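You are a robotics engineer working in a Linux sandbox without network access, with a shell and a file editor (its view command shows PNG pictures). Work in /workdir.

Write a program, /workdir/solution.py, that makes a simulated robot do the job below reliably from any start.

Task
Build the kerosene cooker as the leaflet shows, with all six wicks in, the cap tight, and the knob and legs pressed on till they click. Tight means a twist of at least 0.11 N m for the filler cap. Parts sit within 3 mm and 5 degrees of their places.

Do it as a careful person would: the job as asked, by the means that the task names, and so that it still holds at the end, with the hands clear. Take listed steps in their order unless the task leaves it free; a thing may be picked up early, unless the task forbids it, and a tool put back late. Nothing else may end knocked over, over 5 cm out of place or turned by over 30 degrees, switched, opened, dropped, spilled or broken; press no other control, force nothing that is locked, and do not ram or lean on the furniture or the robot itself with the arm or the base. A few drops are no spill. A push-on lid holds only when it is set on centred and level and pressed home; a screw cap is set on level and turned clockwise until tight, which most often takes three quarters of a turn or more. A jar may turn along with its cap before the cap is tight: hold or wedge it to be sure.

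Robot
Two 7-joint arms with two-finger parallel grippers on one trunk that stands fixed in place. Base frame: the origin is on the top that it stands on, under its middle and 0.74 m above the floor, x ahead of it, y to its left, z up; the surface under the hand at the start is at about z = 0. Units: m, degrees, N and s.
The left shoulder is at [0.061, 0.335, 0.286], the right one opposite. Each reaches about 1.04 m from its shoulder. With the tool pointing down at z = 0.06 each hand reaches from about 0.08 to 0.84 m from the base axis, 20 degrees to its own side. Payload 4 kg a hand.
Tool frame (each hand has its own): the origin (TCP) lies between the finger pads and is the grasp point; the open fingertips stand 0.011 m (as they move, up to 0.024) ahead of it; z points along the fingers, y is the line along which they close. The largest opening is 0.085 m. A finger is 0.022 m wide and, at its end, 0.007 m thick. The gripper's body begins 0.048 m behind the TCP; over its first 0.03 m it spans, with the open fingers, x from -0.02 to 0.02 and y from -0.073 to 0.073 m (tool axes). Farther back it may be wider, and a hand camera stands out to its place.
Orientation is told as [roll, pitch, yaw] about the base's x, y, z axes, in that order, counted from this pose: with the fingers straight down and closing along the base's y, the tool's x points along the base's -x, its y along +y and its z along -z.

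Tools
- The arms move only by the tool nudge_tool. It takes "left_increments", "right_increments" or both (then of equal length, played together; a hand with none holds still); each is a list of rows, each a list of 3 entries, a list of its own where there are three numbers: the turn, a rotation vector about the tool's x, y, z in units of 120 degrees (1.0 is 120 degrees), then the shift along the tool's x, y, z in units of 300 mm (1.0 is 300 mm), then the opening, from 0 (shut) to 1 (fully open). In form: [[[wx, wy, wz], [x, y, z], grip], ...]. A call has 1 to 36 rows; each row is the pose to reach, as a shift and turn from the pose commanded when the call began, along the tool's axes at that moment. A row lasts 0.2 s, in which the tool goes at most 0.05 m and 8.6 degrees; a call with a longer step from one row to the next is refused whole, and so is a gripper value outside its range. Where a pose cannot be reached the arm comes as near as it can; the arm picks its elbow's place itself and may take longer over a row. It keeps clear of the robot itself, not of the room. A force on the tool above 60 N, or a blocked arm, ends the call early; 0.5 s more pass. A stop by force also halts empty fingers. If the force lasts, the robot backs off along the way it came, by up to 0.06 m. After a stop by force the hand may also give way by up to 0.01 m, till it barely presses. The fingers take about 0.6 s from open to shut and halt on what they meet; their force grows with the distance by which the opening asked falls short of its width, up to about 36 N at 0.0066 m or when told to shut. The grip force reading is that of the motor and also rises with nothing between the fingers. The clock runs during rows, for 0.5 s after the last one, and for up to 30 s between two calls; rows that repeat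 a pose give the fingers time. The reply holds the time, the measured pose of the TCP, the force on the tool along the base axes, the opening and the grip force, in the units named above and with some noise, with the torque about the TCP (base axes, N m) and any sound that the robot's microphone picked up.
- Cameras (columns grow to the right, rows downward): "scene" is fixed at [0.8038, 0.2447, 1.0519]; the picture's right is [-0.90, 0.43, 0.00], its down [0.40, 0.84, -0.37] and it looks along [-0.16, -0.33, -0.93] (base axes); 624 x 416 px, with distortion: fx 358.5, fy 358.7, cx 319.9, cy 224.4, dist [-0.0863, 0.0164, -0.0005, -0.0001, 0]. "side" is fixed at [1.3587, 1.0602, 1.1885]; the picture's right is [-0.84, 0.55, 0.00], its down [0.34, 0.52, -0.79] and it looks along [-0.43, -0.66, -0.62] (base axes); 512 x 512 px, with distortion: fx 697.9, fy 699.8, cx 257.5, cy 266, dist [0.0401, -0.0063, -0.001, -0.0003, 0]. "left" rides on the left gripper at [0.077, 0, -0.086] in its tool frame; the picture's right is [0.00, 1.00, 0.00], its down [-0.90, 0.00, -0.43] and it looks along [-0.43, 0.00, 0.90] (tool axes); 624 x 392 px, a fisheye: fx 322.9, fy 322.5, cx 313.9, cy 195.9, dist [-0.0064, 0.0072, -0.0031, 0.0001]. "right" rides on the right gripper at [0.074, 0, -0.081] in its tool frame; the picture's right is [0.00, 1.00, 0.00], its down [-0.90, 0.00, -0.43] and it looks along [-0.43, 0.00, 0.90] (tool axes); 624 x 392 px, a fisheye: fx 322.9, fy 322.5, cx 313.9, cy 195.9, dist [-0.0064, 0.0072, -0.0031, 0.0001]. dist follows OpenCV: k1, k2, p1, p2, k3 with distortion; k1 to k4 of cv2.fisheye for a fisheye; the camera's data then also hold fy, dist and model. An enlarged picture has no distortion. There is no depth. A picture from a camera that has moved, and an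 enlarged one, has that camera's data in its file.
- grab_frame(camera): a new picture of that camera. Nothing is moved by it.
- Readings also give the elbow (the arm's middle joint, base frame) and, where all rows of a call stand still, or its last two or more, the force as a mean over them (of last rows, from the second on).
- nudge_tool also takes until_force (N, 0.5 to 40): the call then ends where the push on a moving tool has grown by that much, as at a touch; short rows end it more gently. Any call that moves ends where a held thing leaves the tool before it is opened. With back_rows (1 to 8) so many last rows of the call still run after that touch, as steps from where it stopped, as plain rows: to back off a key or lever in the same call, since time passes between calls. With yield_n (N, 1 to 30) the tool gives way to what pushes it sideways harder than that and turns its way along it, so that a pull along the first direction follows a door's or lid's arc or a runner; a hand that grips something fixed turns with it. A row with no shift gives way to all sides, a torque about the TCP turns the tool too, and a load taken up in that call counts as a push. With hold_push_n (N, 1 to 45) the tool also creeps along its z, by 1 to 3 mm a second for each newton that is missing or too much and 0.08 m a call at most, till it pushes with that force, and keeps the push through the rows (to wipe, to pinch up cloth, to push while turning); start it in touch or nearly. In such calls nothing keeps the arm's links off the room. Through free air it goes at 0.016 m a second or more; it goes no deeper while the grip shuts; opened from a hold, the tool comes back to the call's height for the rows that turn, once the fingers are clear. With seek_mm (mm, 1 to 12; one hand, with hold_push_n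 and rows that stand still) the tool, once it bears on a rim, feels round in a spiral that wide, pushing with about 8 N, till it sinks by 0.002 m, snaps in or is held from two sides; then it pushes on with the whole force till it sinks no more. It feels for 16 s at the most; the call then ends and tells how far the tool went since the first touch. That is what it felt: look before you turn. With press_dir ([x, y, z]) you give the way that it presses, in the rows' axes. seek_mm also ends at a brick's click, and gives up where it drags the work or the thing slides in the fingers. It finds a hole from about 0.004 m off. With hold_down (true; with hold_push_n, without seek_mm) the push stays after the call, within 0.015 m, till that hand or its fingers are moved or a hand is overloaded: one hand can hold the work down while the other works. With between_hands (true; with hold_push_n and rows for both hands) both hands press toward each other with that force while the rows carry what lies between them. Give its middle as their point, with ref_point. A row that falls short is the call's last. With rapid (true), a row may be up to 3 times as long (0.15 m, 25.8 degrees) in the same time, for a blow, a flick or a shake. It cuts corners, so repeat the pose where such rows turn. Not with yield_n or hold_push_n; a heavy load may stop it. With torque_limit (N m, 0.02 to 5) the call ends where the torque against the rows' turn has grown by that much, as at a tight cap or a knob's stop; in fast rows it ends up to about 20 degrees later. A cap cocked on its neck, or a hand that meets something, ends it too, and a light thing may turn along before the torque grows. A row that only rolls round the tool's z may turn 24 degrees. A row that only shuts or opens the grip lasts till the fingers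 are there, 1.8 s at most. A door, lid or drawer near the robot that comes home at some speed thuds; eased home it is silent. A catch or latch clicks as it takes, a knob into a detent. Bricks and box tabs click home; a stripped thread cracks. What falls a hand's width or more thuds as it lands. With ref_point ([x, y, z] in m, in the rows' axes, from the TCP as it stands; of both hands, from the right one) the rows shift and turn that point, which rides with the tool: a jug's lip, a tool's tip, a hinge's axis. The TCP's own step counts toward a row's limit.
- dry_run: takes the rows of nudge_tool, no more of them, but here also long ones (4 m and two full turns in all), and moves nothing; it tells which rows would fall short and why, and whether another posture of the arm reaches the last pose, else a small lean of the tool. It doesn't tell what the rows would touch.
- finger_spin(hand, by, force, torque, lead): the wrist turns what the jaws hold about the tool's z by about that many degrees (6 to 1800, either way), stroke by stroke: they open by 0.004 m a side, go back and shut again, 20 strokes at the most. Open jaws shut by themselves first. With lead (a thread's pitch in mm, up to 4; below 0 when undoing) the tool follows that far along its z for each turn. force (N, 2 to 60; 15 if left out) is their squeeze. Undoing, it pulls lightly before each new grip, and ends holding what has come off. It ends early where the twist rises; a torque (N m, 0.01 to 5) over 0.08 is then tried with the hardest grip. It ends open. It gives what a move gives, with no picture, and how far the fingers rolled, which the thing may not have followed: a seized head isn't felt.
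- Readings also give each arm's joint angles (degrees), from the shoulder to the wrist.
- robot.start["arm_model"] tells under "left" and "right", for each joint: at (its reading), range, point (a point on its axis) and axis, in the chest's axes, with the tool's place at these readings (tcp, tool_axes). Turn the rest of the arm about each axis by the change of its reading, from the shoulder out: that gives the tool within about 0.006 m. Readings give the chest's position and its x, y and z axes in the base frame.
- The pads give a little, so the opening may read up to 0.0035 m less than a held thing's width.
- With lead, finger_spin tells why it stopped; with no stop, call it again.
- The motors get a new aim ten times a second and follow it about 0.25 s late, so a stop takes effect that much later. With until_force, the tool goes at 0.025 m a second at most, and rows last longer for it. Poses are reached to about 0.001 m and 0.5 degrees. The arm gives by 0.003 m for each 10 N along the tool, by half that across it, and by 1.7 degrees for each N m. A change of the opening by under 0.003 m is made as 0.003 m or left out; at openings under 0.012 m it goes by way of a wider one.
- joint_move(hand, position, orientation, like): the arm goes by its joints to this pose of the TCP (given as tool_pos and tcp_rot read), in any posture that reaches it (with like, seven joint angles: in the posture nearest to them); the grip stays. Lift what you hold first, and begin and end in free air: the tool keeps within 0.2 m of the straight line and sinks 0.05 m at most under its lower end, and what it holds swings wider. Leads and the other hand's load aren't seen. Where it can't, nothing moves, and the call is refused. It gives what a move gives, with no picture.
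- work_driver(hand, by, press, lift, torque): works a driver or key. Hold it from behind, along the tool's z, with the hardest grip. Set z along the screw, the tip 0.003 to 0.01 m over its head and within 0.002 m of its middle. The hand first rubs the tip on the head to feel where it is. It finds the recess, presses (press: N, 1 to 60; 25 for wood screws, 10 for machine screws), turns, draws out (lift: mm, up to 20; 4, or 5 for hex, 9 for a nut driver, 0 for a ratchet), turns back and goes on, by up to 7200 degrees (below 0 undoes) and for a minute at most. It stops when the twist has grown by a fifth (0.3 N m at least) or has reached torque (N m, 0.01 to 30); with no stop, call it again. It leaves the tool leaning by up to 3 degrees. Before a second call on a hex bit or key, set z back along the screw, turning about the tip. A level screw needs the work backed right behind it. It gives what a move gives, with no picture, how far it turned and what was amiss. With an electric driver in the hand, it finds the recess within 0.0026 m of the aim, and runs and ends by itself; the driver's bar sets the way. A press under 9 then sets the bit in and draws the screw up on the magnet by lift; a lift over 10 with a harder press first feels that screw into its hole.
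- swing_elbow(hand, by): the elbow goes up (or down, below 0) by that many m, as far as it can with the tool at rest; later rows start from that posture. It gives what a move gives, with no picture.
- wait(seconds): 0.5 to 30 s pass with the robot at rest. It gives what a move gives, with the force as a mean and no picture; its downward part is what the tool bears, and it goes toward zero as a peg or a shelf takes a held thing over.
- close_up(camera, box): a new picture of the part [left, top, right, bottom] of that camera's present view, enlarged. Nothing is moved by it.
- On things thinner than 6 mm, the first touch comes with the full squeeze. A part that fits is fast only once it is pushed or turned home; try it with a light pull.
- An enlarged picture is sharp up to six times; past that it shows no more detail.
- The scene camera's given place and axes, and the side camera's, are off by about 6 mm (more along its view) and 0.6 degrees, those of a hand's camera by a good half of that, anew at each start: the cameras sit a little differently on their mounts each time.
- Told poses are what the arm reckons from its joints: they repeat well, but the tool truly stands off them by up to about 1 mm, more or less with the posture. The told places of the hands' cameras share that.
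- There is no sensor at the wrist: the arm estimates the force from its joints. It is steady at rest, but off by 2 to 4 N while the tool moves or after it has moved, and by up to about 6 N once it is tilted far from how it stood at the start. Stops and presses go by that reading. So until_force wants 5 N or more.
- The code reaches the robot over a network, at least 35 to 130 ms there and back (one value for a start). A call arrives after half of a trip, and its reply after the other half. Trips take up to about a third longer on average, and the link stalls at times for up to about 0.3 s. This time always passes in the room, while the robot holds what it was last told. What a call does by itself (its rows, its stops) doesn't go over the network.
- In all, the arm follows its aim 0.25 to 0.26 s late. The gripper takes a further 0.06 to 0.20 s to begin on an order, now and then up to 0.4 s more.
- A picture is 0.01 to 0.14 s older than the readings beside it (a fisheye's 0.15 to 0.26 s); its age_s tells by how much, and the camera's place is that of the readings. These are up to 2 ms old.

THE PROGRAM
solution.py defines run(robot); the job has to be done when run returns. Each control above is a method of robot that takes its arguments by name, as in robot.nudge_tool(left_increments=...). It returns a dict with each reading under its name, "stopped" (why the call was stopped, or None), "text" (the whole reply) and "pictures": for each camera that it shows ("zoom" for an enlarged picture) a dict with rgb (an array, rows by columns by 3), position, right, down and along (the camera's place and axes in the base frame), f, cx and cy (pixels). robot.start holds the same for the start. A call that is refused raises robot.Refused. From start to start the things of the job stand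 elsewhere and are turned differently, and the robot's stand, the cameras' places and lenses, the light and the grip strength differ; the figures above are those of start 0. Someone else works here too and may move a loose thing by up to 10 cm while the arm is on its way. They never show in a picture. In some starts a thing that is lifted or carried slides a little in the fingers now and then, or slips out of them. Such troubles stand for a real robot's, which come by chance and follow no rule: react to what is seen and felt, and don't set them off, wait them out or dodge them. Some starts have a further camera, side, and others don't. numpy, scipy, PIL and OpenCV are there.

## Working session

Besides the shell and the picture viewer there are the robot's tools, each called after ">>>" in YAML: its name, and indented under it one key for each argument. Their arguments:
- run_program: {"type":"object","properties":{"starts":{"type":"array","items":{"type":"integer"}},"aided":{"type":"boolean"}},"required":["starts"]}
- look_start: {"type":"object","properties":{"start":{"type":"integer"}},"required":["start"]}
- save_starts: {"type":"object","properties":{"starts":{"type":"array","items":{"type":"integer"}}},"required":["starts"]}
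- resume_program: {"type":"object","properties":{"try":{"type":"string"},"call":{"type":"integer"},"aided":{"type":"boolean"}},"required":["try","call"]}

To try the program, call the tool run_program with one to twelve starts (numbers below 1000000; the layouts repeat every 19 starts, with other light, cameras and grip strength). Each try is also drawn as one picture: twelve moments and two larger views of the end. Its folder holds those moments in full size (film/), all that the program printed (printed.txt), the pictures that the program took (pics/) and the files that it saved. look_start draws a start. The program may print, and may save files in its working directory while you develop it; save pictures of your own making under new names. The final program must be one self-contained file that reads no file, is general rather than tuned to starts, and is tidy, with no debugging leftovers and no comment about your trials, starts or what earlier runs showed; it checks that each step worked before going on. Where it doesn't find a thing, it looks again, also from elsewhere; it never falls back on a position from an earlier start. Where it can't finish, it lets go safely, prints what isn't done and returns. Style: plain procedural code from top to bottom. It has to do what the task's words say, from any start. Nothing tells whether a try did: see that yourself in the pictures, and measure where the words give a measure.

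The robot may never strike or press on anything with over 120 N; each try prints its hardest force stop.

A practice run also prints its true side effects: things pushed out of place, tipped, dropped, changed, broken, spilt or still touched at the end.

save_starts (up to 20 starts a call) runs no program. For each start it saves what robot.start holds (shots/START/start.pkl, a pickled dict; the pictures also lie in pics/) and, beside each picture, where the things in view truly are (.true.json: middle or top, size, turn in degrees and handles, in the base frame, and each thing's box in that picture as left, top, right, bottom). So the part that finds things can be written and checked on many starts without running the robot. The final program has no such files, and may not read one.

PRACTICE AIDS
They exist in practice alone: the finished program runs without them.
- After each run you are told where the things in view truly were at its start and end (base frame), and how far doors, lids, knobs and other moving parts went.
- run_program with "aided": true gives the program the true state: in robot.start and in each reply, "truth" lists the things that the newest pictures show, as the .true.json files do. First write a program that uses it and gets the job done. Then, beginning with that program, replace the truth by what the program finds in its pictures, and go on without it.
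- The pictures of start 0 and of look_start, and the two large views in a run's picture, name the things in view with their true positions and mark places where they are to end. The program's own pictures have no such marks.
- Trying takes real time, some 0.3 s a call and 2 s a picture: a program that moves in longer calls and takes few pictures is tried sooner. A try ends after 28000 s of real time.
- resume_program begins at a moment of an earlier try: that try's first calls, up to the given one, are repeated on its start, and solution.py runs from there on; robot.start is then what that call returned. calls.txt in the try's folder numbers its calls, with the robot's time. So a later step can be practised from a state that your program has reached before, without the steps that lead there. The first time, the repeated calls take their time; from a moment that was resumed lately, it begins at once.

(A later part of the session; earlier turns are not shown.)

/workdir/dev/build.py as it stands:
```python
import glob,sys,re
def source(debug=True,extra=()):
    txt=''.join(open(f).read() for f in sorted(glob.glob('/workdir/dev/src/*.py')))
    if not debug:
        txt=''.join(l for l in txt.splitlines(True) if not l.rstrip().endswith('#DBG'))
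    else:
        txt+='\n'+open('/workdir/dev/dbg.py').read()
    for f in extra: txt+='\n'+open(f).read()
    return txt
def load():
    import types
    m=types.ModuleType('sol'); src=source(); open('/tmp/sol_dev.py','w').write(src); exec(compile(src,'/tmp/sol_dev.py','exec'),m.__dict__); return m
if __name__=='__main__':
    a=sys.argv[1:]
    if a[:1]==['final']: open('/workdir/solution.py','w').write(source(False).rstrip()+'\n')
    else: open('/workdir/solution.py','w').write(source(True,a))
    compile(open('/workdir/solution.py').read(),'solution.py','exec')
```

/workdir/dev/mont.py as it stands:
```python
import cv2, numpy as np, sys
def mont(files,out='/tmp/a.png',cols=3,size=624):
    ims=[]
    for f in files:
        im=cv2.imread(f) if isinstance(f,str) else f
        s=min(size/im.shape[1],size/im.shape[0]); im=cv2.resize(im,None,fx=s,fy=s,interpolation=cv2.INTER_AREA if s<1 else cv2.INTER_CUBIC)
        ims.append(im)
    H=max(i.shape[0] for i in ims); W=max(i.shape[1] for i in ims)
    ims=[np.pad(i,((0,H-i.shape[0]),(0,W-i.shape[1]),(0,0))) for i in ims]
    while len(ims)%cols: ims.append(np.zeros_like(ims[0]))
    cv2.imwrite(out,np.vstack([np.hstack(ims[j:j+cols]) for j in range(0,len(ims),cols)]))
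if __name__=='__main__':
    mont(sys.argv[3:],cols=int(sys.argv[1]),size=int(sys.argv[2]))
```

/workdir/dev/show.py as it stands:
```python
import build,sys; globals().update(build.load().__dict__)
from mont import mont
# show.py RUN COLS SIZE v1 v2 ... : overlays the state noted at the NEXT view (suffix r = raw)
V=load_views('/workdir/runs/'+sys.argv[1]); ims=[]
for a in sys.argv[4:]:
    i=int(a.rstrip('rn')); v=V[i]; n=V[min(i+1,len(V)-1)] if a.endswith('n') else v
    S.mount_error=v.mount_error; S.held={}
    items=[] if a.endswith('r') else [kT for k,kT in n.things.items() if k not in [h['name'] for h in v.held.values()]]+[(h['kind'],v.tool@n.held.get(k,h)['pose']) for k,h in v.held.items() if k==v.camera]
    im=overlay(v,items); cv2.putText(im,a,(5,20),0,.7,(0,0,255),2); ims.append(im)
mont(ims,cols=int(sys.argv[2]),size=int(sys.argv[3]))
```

```bash
cd /workdir/dev; cat src/10_head.py src/40_arms.py; cat dbg.py
```

```text
"""Builds the kerosene cooker in the leaflet's order: knob and cap, six wicks, small sleeve, wide
sleeve, flame spreader, heat shield, three legs, pan ring.

Every thing has a small outline model. It is found by matching that outline to the edges in the
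cameras' pictures, measured again just before it is gripped, once more in the fingers, and a last
time in its place. Poses are 4 x 4 matrices in the base frame; a thing's own frame lies in the
middle of its foot, with z along its axis.
"""
from contextlib import suppress
from types import SimpleNamespace

import cv2
import numpy as np
from scipy.optimize import least_squares
from scipy.spatial.transform import Rotation

MM = 0.001
HANDS = ("left", "right")
UP = np.array([0.0, 0.0, 1.0])
BOARD_TOP = 9 * MM

S = SimpleNamespace()


class Trouble(Exception):
    """A step that cannot be carried out as things stand."""


class OutOfSight(Trouble):
    """A place that no hand's camera can be brought to look at."""


    """Something turned out otherwise than planned; the step is planned anew."""


# ---------------------------------------------------------------- poses

def unit(v):
    return v / (np.linalg.norm(v, axis=-1, keepdims=True) + 1e-12)


def pose(position=(0, 0, 0), turn=None):
    T = np.eye(4)
    T[:3, 3] = position
    if turn is not None:
        T[:3, :3] = turn
    return T


def turn_by(rotvec):
    return pose(turn=Rotation.from_rotvec(rotvec).as_matrix())


def turn_z(degrees):
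    c, s = np.cos(np.radians(degrees)), np.sin(np.radians(degrees))
    return np.array([[c, -s, 0, 0], [s, c, 0, 0], [0, 0, 1, 0], [0, 0, 0, 1.0]])


def turn_y(degrees):
    c, s = np.cos(np.radians(degrees)), np.sin(np.radians(degrees))
    return np.array([[c, 0, s, 0], [0, 1, 0, 0], [-s, 0, c, 0], [0, 0, 0, 1.0]])


def inverse(T):
    return pose(-T[:3, :3].T @ T[:3, 3], T[:3, :3].T)


def apply(T, points):
    return np.asarray(points) @ T[:3, :3].T + T[:3, 3]


def shifted(T, by):
    return pose(T[:3, 3] + by, T[:3, :3])


def rotvec_of(T):
    return Rotation.from_matrix(T[:3, :3]).as_rotvec()


def angle_between(a, b):
    return np.degrees(np.arccos(np.clip(unit(a) @ unit(b), -1, 1)))


def turn_between(A, B):
    return np.degrees(np.arccos(np.clip((np.sum(A[:3, :3] * B[:3, :3]) - 1) / 2, -1, 1)))


def tilt_of(T):
    return angle_between(T[:3, 2], UP)


def heading(v):
    return np.degrees(np.arctan2(v[1], v[0]))


def polar(radius, degrees):
    return radius * np.cos(np.radians(degrees)), radius * np.sin(np.radians(degrees))


def grid(centre, reach, step):
    """Points on the table, row by row, in a square around (x, y)."""
    steps = np.arange(-round(reach / step), round(reach / step) + 1) * step
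    return np.stack(np.meshgrid(centre[0] + steps, centre[1] + steps, 0), axis=-1).reshape(-1, 3)


DOWN = turn_y(180)


# ---------------------------------------------------------------- the arms and the room they need

UPPER_ARM, FOREARM, WRIST_TO_TOOL = 0.4208, 0.3143, 0.3095
JOINT_SIGNS = {"left": np.array([-1, 1, 1, 1, 1, 1, 1]), "right": np.array([1, 1, -1, 1, -1, 1, -1])}
JOINT_LIMITS = np.array([165, 115, 165, 141, 160, 111, 158])
OPEN = 0.085


def command(name, **arguments):
    reply = getattr(S.robot, name)(**arguments)
    S.reading.update(reply)
    S.clicks += any(sound in str(reply.get("heard", "")) for sound in ("snap", "click"))
    trace(name, arguments, reply)  #DBG
    return reply


def tool_pose(hand):
    turn = Rotation.from_euler("xyz", S.reading[hand + "_tcp_rot"], degrees=True).as_matrix()
    return pose(S.reading[hand + "_tool_pos"], turn) @ DOWN


def joints_of(hand):
    return np.array(S.reading[hand + "_joint angles"])


def width_of(hand):
    return S.reading[hand + "_gripper_width"]


def arm_links(hand, joints):
    """The elbow's and the wrist's place and the tool's pose at these joint angles."""
    a = joints * JOINT_SIGNS[hand]
    elbow = pose(S.shoulder[hand]) @ turn_z(a[0]) @ turn_y(a[1]) @ pose(UP * UPPER_ARM)
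    wrist = elbow @ turn_z(a[2]) @ turn_y(a[3]) @ pose(UP * FOREARM)
    tool = wrist @ turn_z(a[4]) @ turn_y(a[5]) @ turn_z(a[6] + 180) @ pose(UP * WRIST_TO_TOOL)
    return elbow[:3, 3], wrist[:3, 3], tool


def elbow_axes(hand, wrist):
    out = unit(wrist - S.shoulder[hand])
    up = unit(UP - out * out[2])
    return out, up, np.cross(up, out) * (1 if hand == "left" else -1)


def swivel_of(hand):
    """By how many degrees the elbow is swung outward from straight up."""
    elbow, wrist, _ = arm_links(hand, joints_of(hand))
    _, up, side = elbow_axes(hand, wrist)
    return heading([(elbow - S.shoulder[hand]) @ up, (elbow - S.shoulder[hand]) @ side])


def posture(hand, T, swivel=15):
    """Joint angles for a tool pose with the elbow up, or None if it is not well within reach."""
    wrist = apply(T, (0, 0, -WRIST_TO_TOOL))
    span = np.linalg.norm(wrist - S.shoulder[hand])
    if not 0.2 < span < 0.716:
        return None
    out, up, side = elbow_axes(hand, wrist)
    along = (UPPER_ARM ** 2 - FOREARM ** 2 + span ** 2) / (2 * span)
    rise, swing = polar(np.sqrt(max(UPPER_ARM ** 2 - along ** 2, 0)), swivel)
    upper = unit(out * along + up * rise + side * swing)
    forward = 1 if upper[:2] @ out[:2] > 0 else -1
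    a1, a2 = heading(upper * forward), forward * angle_between(upper, UP)
    A = (turn_z(a1) @ turn_y(a2))[:3, :3]
    lower = A.T @ (wrist - S.shoulder[hand] - upper * UPPER_ARM)
    a3, a4 = heading(lower), angle_between(lower, UP)
    M = (A @ (turn_z(a3) @ turn_y(a4))[:3, :3]).T @ (T @ turn_z(180))[:3, :3]
    joints = np.array([a1, a2, a3, a4, heading(M[:, 2]), angle_between(M[:, 2], UP), heading([-M[2, 0], M[2, 1]])])
    return joints * JOINT_SIGNS[hand] if (np.abs(joints) < JOINT_LIMITS).all() and joints[5] > 12 else None


def strain(joints):
    """Grows from 0 as a posture nears a joint's limit or the arm's full stretch."""
    return (np.sum(np.clip((np.abs(joints) - JOINT_LIMITS) / 30 + 1, 0, 1) ** 2)
            + np.clip((45 - joints[3]) / 20, 0, 1) ** 2 + np.clip((35 - joints[5]) / 20, 0, 1) ** 2)


def surface_points(kind, rise=0.012):
    """Points all over a thing, in its own frame, to keep the hands off."""
    if kind == "leaflet":
        k, y = np.meshgrid(np.linspace(0, 1.06, 22), np.linspace(-0.225, 0.225, 31))
        return np.c_[0.008 - 0.16 * k.ravel(), y.ravel(), 0.258 * k.ravel()]
    if kind == "board":
        return np.vstack([np.linspace(line[:3], line[3:], 60) for line in SHAPES[kind].lines])
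    points = []
    for inner, outer, z0, z1, x, y in SHAPES[kind].solids:
        levels = [(outer, z) for z in np.linspace(z0, z1, int((z1 - z0) / rise) + 2)]
        for r, z in levels + [(r, z1) for r in np.arange(inner, outer - 0.002, 0.008)]:
            points += [(x + dx, y + dy, z) for dx, dy, _ in around(r, z, int(2 * np.pi * r / 0.006) + 4)]
    return np.array(points)


SURFACES = {kind: surface_points(kind) for kind in SHAPES}


def obstacles(without=(), posts=True):
    carried = [held.name for held in S.held.values()]
    clouds = [apply(T, SURFACES[kind]) for name, (kind, T) in S.things.items()
              if name not in without and name not in carried]
    if posts:
        clouds.append([(x + dx, y + dy, z)
                       for x, y, top in ((0, 0, 0.7), (*S.shoulder["left"][:2], 0.2), (*S.shoulder["right"][:2], 0.2))
                       for z in np.arange(0, top, 0.025) for dx, dy, _ in around(0.06, z, 14)])
    return np.vstack([np.zeros((1, 3))] + clouds)


def floor_under(points, margin=0.0):
    """The height of the table, board or tank under each point."""
    height = np.zeros(np.shape(points)[:-1])
    for kind, T in S.things.values():
        if kind == "board":
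            local = np.abs(apply(inverse(T), points)[..., :2])
            height = np.maximum(height, BOARD_TOP * (local < np.array([0.15, 0.14]) + margin).all(axis=-1))
        for radius, level in TANK_LEVELS if kind == "tank" else ():
            away = np.linalg.norm(points[..., :2] - T[:2, 3], axis=-1)
            height = np.maximum(height, level * MM * (away < radius * MM + margin))
    return height


def floor_gap(T, boxes):
    corners = apply(T, np.stack([np.where(pick, boxes[:, 1], boxes[:, 0]) for pick in np.ndindex(2, 2, 2)]))
    return (corners[..., 2] - floor_under(corners)).min()


def hand_clearance(T, width, cloud):
    """How far the hand stays off the points, 0.04 m at most, and off the floor."""
    boxes, local = hand_boxes(width), apply(inverse(T), cloud)
    low, high = boxes[:, 0], boxes[:, 1]
    local = local[((local > low.min(axis=0) - 0.04) & (local < high.max(axis=0) + 0.04)).all(axis=1)]
    outside = np.maximum(low[:, None] - local, local - high[:, None])
    gaps = np.linalg.norm(np.maximum(outside, 0), axis=2) + np.minimum(outside.max(axis=2), 0)
    return gaps.min(initial=0.04), floor_gap(T, boxes)


def arm_clearance(hand, joints, cloud):
    elbow, wrist, _ = arm_links(hand, joints)
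    cloud = cloud[(cloud[:, 2] > min(wrist[2], elbow[2], 0.28) - 0.1)
                  & (np.linalg.norm(cloud[:, :2] - S.shoulder[hand][:2], axis=1) > 0.07)]
    links = np.vstack([np.linspace(S.shoulder[hand], elbow, 10), np.linspace(elbow, wrist, 8)])
    return np.linalg.norm(cloud[:, None] - links, axis=2).min(initial=1) - 0.05


def box_around(kind):
    form = SHAPES[kind]
    return np.array([[(-form.radius, -form.radius, 0), (form.radius, form.radius, form.height)]])


def lift_needed(T, boxes, cloud, margin):
    """How far boxes, given in the frame T, must rise to pass over the points and the floor."""
    boxes = boxes + np.array([-margin, margin])[:, None]
    span = apply(T, np.stack([np.where(pick, boxes[:, 1], boxes[:, 0]) for pick in np.ndindex(2, 2, 2)]))[..., :2]
    cloud = cloud[((cloud[:, :2] > span.min(axis=(0, 1))) & (cloud[:, :2] < span.max(axis=(0, 1)))).all(axis=1)]
    local, ray = apply(inverse(T), cloud), np.where(np.abs(T[2, :3]) < 1e-6, 1e-6, T[2, :3])
    a, b = (boxes[:, None, 0] - local) / ray, (boxes[:, None, 1] - local) / ray
    enter, leave = np.minimum(a, b).max(axis=2), np.maximum(a, b).min(axis=2)
    return (-enter[enter < leave]).max(initial=-floor_gap(T, boxes))


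# ---------------------------------------------------------------- moving

def play(hand, path, **options):
    """Runs the tool through a list of poses, one for each row. Returns the last reply."""
    while True:
        start = inverse(tool_pose(hand))
        rows = []
        for T in path[:36]:
            step = start @ T
            if rows and turn_between(step, np.eye(4)) > 170:
                break
            rows.append([(np.degrees(rotvec_of(step)) / 120).tolist(), (step[:3, 3] / 0.3).tolist(),
                         S.opening[hand] / OPEN])
        reply = command("nudge_tool", **{hand + "_increments": rows}, **options)
        rest = path[len(rows):]
        if reply["stopped"] or not rest:
            return reply
        path = between(tool_pose(hand), rest[0], 0.04) + rest[1:]


def between(A, B, step, turn=7.0):
    """Poses on the straight way from A to B, at most step m and turn degrees apart."""
    count = int(max(np.linalg.norm(B[:3, 3] - A[:3, 3]) / step, turn_between(A, B) / turn)) + 1
    rotvec = rotvec_of(inverse(A) @ B)
    return [shifted(A @ turn_by(rotvec * k / count), (B[:3, 3] - A[:3, 3]) * k / count) for k in range(1, count + 1)]


def line_to(hand, goal, step=0.015, rest=0, **options):
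    return play(hand, between(tool_pose(hand), goal, step, 4.0) + [goal] * rest, **options)


def rise(hand, by, step=0.012, rest=0):
    return line_to(hand, shifted(tool_pose(hand), UP * by), step, rest)


def set_opening(hand, width):
    S.opening[hand] = float(np.clip(width, 0, OPEN))
    return play(hand, [tool_pose(hand)] * (2 if width > 0 else 4))


def within_reach(hand, T):
    """The pose, leaned about the fingertips as far as it takes to bring the wrist within reach."""
    for _ in range(25):
        arm = apply(T, (0, 0, -WRIST_TO_TOOL)) - S.shoulder[hand]
        span = np.linalg.norm(arm)
        if 0.24 < span < 0.718:
            break
        axis = unit(np.cross(T[:3, 2], arm)) * np.radians(1.5 if span > 0.5 else -1.5)
        T = pose(T[:3, 3], turn_by(axis)[:3, :3] @ T[:3, :3])
    return T


def crossing(hand, start, goal):
    """Poses straight across from start to goal, on which the tool turns the way its joints allow."""
    first, last = joints_of(hand), posture(hand, goal, np.clip(swivel_of(hand), 0, 30))
    last = posture(hand, goal) if last is None else last
    if last is None:
        return [start] + between(start, goal, 0.015, 5.0)
    errors = [rotvec_of(inverse(arm_links(hand, q)[2]) @ T) for q, T in ((first, start), (last, goal))]
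    count = int(max(np.linalg.norm(goal[:2, 3] - start[:2, 3]) / 0.015, np.abs(last - first).max() / 8)) + 1
    path = []
    for k in np.linspace(0, 1, count + 1):
        T = arm_links(hand, first + k * (last - first))[2] @ turn_by(errors[0] + k * (errors[1] - errors[0]))
        T[:3, 3] = start[:3, 3] + k * (goal[:3, 3] - start[:3, 3])
        path.append(T)
    return path


def paced(corners, step):
    """Rows along a chain of poses, which start and end gently."""
    fine = [corners[0]]
    for T in corners[1:]:
        fine += between(fine[-1], T, step / 6, 7.6 / 6)
    effort = np.cumsum([0] + [max(np.linalg.norm(A[:3, 3] - B[:3, 3]) / step, turn_between(A, B) / 7.6)
                              for A, B in zip(fine, fine[1:])])
    rows, k = [], 0
    while k < len(fine) - 1:
        stride = min(1, 0.4 + 0.6 * effort[k], 0.3 + 0.4 * (effort[-1] - effort[k]))
        k = max(k + 1, np.searchsorted(effort, effort[k] + stride, side="right") - 1)
        rows.append(fine[k])
    return rows


def travel(hand, goal):
    """Goes to a pose in free air, over all that stands on the way. A load is kept low."""
    if swivel_of(hand) > 36 and joints_of(hand)[6] < 130:
        command("swing_elbow", hand=hand, by=0.2)
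    start, cloud, held = tool_pose(hand), obstacles(posts=False), S.held.get(hand)
    boxes = np.vstack([hand_boxes(width_of(hand)), hand_boxes(S.opening[hand])])
    straight = crossing(hand, start, goal)
    heights = np.array([T[2, 3] for T in straight])
    way = np.arange(len(straight)) * max(np.linalg.norm(goal[:2, 3] - start[:2, 3]) / len(straight), 0.006)
    if held:
        heights[1:-1] = 0
    path, margin = straight, 0.016 + 0.03 * S.bumps
    for _ in range(2):
        needed = [T[2, 3] + max(lift_needed(T, boxes, cloud, margin),
                                lift_needed(T @ held.pose, box_around(held.kind), cloud, margin) if held else -1)
                  for T in path]
        slopes = 1.2 * np.maximum(np.abs(way - way[:, None]) - 0.017, 0)
        heights = (np.maximum(heights, needed) - slopes).max(axis=1) if held else np.maximum(
            heights, (needed - slopes / 2).max(axis=1))
        path = [within_reach(hand, pose((*T[:2, 3], z), T[:3, :3])) for T, z in zip(straight, heights)]
    reply = play(hand, paced([start] + path + [goal], 0.03 if held else 0.044) + [goal])
    if not reply["stopped"] and off_pose(hand, goal):
        reply = line_to(hand, goal, rest=1)
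    if reply["stopped"] and "left the tool" not in reply["stopped"]:
        S.bumps += 1
        rise(hand, 0.05)
        raise (Again if S.bumps < 3 else Trouble)(f"the {hand} hand met something on its way")


def off_pose(hand, goal):
    T = tool_pose(hand)
    return np.linalg.norm(T[:3, 3] - goal[:3, 3]) > 0.004 or turn_between(T, goal) > 2.5


def home_pose(hand):
    """High and out to the hand's own side, with the wrist in the middle of its range."""
    side = 25 if hand == "left" else -25
    return pose(S.shoulder[hand] + (*polar(0.42, side), 0.06)) @ turn_z(side + 180) @ DOWN


def straighten(hand):
    """Brings the arm home by its joints, which also puts the elbow back up."""
    T = tool_pose(hand)
    if T[2, 3] < 0.33:
        line_to(hand, within_reach(hand, shifted(T, UP * (0.34 - T[2, 3]))), 0.03)
    goal = home_pose(hand)
    angles = Rotation.from_matrix((goal @ DOWN)[:3, :3]).as_euler("xyz", degrees=True)
    command("joint_move", hand=hand, position=goal[:3, 3].tolist(), orientation=angles.tolist(),
            like=posture(hand, goal).tolist())


def go_home(hand):
    if np.linalg.norm(tool_pose(hand)[:3, 3] - home_pose(hand)[:3, 3]) > 0.02:
        travel(hand, home_pose(hand))


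def make_way(hand):
    """Gets a hand ready for work and the other one out of its way."""
    go_home(HANDS[hand == "left"])
    if not -25 < swivel_of(hand) < 75:
        straighten(hand)

np.set_printoptions(suppress=True, linewidth=200, legacy='1.25')
def overlay(view, items, scale=1, others=()):
    im=cv2.resize(np.clip(view.rgb[...,::-1],0,255).astype(np.uint8),None,fx=scale,fy=scale,interpolation=cv2.INTER_CUBIC)
    for kind,T in items:
        f=SHAPES[kind]
        P=apply(T,outline(kind,T,eye_pose(view)[:3,3],max(f.radius,f.height/2)/10)[0]); P=P[in_sight(view,P,others)]
        for u,v in (project(view,P)+.5)*scale-.5:
            cv2.circle(im,(int(u*16),int(v*16)),16,(255,0,255),-1,cv2.LINE_AA,4)
    return im
def fmt(T):
    return '[%.1f %.1f %.1f] tilt %.1f hd %.0f yaw %.1f'%(*(T[:3,3]*1000),tilt_of(T),heading(T[:3,2]),heading(T[:3,0]))
import pickle as _pk, time as _tm
_T0=_tm.time(); _VIEWS=[]; _N=[0]; _LOG=[]; _FIRST=[True]
def note(*a):
    line=' '.join(str(round(float(x),3)) if isinstance(x,(float,np.floating)) else str(x) for x in a)
    line='[%d t%.0f r%.0f v%d] '%(_N[0],getattr(S,'reading',{}).get('time',0),_tm.time()-_T0,len(_VIEWS)-1)+line
    if hasattr(S,'robot'):
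        open('notes.txt','a').write(line+'\n')
    else: print(line)
def trace(name,arguments,reply):
    _N[0]+=1
    with open('state.pkl','ab') as f: _pk.dump((_N[0]-1,_pk.dumps({k:v for k,v in S.__dict__.items() if k not in('robot','reading') and (k!='lens' or _N[0]==1 or _FIRST[0])})),f)
    _FIRST[0]=False
    h=arguments.get('hand') or next((k[:-11] for k in arguments if k.endswith('_increments')),None)
    if name in('close_up','grab_frame'): return
    h=h or 'left'
    opts={k:v for k,v in arguments.items() if not k.endswith('_increments') and k not in('like','orientation','position')}
    extra=[l for l in reply['text'].split('\n') if not l.startswith(('time','left_','right_','chest','left joints','right joints'))]
    T=tool_pose(h)
    open('trace.txt','a').write('%d t%.1f %s %s n%d %s p%s rot%s F%s M%s w%.1f g%.0f j7 %.0f sw %.0f %s\n'%(_N[0],reply['time'],name,h,len(arguments.get(h+'_increments',[])),opts,np.round(T[:3,3]*1000,1),reply[h+'_tcp_rot'],reply[h+'_wrist_force'],reply[h+'_wrist_torque'],reply[h+'_gripper_width']*1000,reply[h+'_finger_force'],joints_of(h)[6],swivel_of(h),extra))
def keep_view(view):
    d=dict(view.__dict__); d['rgb']=view.rgb.astype(np.uint8); d['maps']={}
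    d['things']=dict(S.things); d['held']={k:dict(v.__dict__) for k,v in S.held.items()}; d['mount_error']=dict(S.mount_error); d['truth']=S.reading.get('truth'); d['call']=_N[0]
    _VIEWS.append(1)
    with open('views.pkl','ab') as f: _pk.dump(d,f)
def load_views(run):
    out=[]
    with open(run+'/views.pkl','rb') as f:
        while True:
            try: d=_pk.load(f)
            except EOFError: return out
            d['rgb']=d['rgb'].astype(np.float32); out.append(SimpleNamespace(**d))

def restore(robot,run,call):
    """state as it was when call+1 was made"""
    S.robot,S.reading=robot,dict(robot.start); _N[0]=call
    import os; S.shunned=[]; S.bumps=0
    if os.path.exists('/workdir/runs/'+run+'/state.pkl'):
        with open('/workdir/runs/'+run+'/state.pkl','rb') as f:
            while True:
                try: n,d=_pk.load(f)
                except EOFError: break
                if n>call: break
                S.__dict__.update(_pk.loads(d))
    else:
        st=_pk.load(open('/workdir/shots/%s/start.pkl'%run.split('start')[1],'rb'))
        set_up(SimpleNamespace(start=st)); S.robot,S.reading=robot,dict(robot.start)
        v=[v for v in load_views('/workdir/runs/'+run) if v.call<=call][-1]
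        S.things=v.things; S.held={k:SimpleNamespace(**h) for k,h in v.held.items()}; S.mount_error=v.mount_error
        S.opening={h:0 if h in S.held else width_of(h) for h in HANDS}
```

```bash
cd /workdir; awk '$1>=136 && $1<=180' runs/021_start21/trace.txt | cut -c1-330; cd dev; python3 show.py 021_start21 4 400 41 42 44 45 47 48 50 52 53 53n 52n 57
```

```text
136 t404.3 nudge_tool left n4 {} p[657.1 375.   59.2] rot[0.0, 0.0, 90.3] F[-0.1, -1.3, -0.2] M[0.13, -0.03, 0.14] w7.5 g31 j7 84 sw 13 []
137 t405.7 nudge_tool left n4 {} p[656.9 374.5  89.1] rot[0.1, 0.0, 90.3] F[1.6, -0.5, -1.3] M[-0.03, 0.26, -0.06] w7.5 g31 j7 84 sw 13 []
138 t410.6 nudge_tool left n20 {} p[533.5  16.2 137.2] rot[0.1, -0.2, 18.1] F[-2.5, -1.7, 4.7] M[0.22, 0.02, 0.06] w7.5 g30 j7 109 sw 26 []
141 t412.3 nudge_tool left n2 {} p[533.1  16.7 137.1] rot[-0.6, -0.5, 18.5] F[-1.8, -1.3, 18.9] M[0.15, -0.16, 0.04] w7.5 g31 j7 109 sw 26 []
142 t414.0 nudge_tool left n13 {'until_force': 10} p[533.1  16.8 137. ] rot[-0.2, -0.7, 18.5] F[-0.2, -0.1, 1.5] M[-0.14, 0.13, -0.02] w7.5 g31 j7 109 sw 26 ["stopped in row 6 (left hand): the force on the tool changed by as much as was asked; the commanded pose now lies on the row's line, as far along as the tool got"]
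143 t415.0 nudge_tool left n2 {} p[533.1  16.7 137. ] rot[-0.2, -0.7, 18.5] F[-0.6, 0.4, 4.5] M[-0.12, 0.19, -0.02] w7.5 g31 j7 109 sw 26 []
144 t416.4 nudge_tool left n4 {} p[530.9  17.7 134. ] rot[0.2, 0.0, 18.5] F[0.8, -0.6, 1.5] M[0.01, 0.18, 0.04] w7.5 g31 j7 109 sw 26 []
147 t418.0 nudge_tool left n2 {} p[531.1  18.5 127.9] rot[0.5, 1.4, 18.5] F[1.0, -0.9, 2.5] M[-0.02, -0.07, 0.1] w7.5 g31 j7 110 sw 27 []
148 t419.8 nudge_tool left n6 {} p[529.8  17.7 139.3] rot[0.6, 1.5, 18.4] F[0.2, -0.7, -0.7] M[-0.03, 0.05, -0.02] w7.5 g30 j7 110 sw 27 []
149 t431.0 nudge_tool left n2 {'hold_push_n': 5, 'seek_mm': 4, 'press_dir': [-0.026176948307873024, -0.010468195697367799, 0.999602513130158]} p[529.1  18.8 117.2] rot[0.7, 2.3, 18.0] F[-1.1, -0.8, 0.9] M[0.16, -0.09, 0.04] w7.5 g30 j7 110 sw 27 ['the left tool went since the first touch: [-0.0017, 0.0007, 0.0]', 'stopped in row
150 t432.2 nudge_tool left n2 {} p[529.9  19.4 117.1] rot[0.7, 2.4, 18.0] F[-1.0, -1.2, -0.3] M[0.2, -0.08, 0.09] w15.2 g0 j7 110 sw 27 []
151 t434.0 nudge_tool left n6 {} p[529.5  19.  172.2] rot[0.7, 2.3, 18.0] F[-1.2, -2.3, 0.2] M[0.17, -0.11, -0.14] w15.6 g0 j7 112 sw 27 []
153 t437.8 nudge_tool left n12 {} p[657.7 335.  112.9] rot[0.1, 0.2, 45.1] F[1.6, -2.7, -0.7] M[0.3, 0.3, 0.02] w21.2 g0 j7 120 sw 23 []
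155 t439.0 nudge_tool left n2 {} p[657.9 335.1  90.3] rot[0.0, -0.3, 45.1] F[0.2, -2.6, 0.6] M[0.22, 0.03, 0.06] w21.2 g0 j7 119 sw 23 []
156 t441.6 nudge_tool left n10 {'until_force': 10} p[658.  335.5  58.4] rot[0.1, 0.1, 44.6] F[-0.7, -1.1, 0.7] M[-0.01, -0.1, 0.07] w21.2 g0 j7 119 sw 23 []
157 t443.2 nudge_tool left n4 {} p[658.  335.5  58.4] rot[0.1, 0.1, 44.6] F[-0.7, -1.0, 0.8] M[-0.02, -0.1, 0.06] w7.5 g31 j7 119 sw 23 []
158 t444.6 nudge_tool left n4 {} p[658.3 335.1  88.8] rot[0.1, 0.2, 44.6] F[0.6, -1.6, -1.0] M[0.09, 0.16, 0.07] w7.5 g31 j7 120 sw 23 []
159 t449.1 nudge_tool left n18 {} p[501.3  33.5 136.4] rot[-0.2, -0.1, 18.1] F[-0.1, -1.3, 5.7] M[0.11, 0.16, -0.02] w7.5 g31 j7 107 sw 25 []
162 t450.9 nudge_tool left n2 {} p[501.2  32.5 136.3] rot[0.1, -0.8, 18.1] F[0.2, 1.7, 21.3] M[0.27, 0.07, -0.08] w7.5 g31 j7 106 sw 25 []
163 t452.6 nudge_tool left n13 {'until_force': 10} p[496.   31.1 133.9] rot[0.2, 0.5, 18.5] F[1.2, -1.3, 0.9] M[0.07, 0.29, 0.0] w7.5 g31 j7 106 sw 25 ["stopped in row 6 (left hand): the force on the tool changed by as much as was asked; the commanded pose now lies on the row's line, as far along as the tool got"]
164 t453.6 nudge_tool left n2 {} p[496.   31.  135.2] rot[0.1, 0.4, 18.5] F[0.7, -1.2, 1.1] M[0.11, 0.21, 0.01] w7.5 g31 j7 106 sw 25 []
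165 t455.1 nudge_tool left n4 {} p[497.1  33.4 135. ] rot[0.2, -0.1, 18.4] F[0.7, -1.0, 1.3] M[0.23, 0.15, -0.05] w7.5 g31 j7 106 sw 25 []
168 t457.2 nudge_tool left n2 {} p[498.7  32.7 134. ] rot[0.8, -0.1, 18.4] F[-4.3, 1.5, 15.1] M[0.38, 0.27, -0.06] w7.5 g31 j7 106 sw 25 []
169 t458.4 nudge_tool left n3 {} p[499.4  33.3 133.7] rot[0.2, -0.2, 18.4] F[0.8, -2.1, 3.3] M[0.19, 0.21, -0.07] w7.5 g31 j7 106 sw 25 []
170 t463.4 nudge_tool left n2 {'hold_push_n': 5, 'seek_mm': 4, 'press_dir': [0.003490651415223854, -0.0034906301489807754, 0.9999878153526971]} p[503.4  37.5 113.2] rot[1.2, -2.7, 18.4] F[2.2, -1.0, 1.4] M[0.23, 0.26, 0.04] w7.5 g31 j7 104 sw 24 ['the left tool went since the first touch: [0.0041, 0.004, -0.0205]', 'stopped in r
171 t464.9 nudge_tool left n5 {} p[503.6  37.5 134.8] rot[1.1, -2.7, 18.4] F[0.8, -1.1, -0.4] M[0.06, 0.09, -0.01] w7.5 g31 j7 105 sw 24 []
172 t466.6 nudge_tool left n5 {} p[498.4  33.  135.4] rot[0.4, -0.2, 18.4] F[-1.1, -1.4, -0.2] M[0.17, -0.12, -0.01] w7.5 g31 j7 106 sw 25 []
175 t468.9 nudge_tool left n2 {} p[499.9  34.6 126.4] rot[0.7, -2.3, 18.6] F[1.6, 0.6, -0.2] M[0.15, -0.13, 0.17] w7.5 g31 j7 104 sw 24 []
176 t471.1 nudge_tool left n8 {'until_force': 10} p[502.8  34.3 119.7] rot[-0.2, -2.4, 18.4] F[5.3, 1.5, 5.5] M[0.26, -0.18, 0.12] w7.5 g31 j7 104 sw 24 []
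177 t472.8 nudge_tool left n2 {} p[503.   34.4 119.5] rot[-0.2, -2.4, 18.4] F[-0.5, -1.2, -0.3] M[0.11, 0.01, 0.09] w15.2 g0 j7 104 sw 24 []
178 t474.5 nudge_tool left n6 {} p[497.9  31.9 170.4] rot[-0.1, -1.6, 18.3] F[0.6, -2.3, 0.4] M[0.23, -0.04, 0.05] w15.2 g0 j7 107 sw 24 []
180 t478.2 nudge_tool left n11 {} p[658.9 295.2 113. ] rot[-0.1, 0.2, 44.9] F[-0.3, -3.0, 0.6] M[0.31, 0.04, -0.06] w21.2 g0 j7 117 sw 23 []
```

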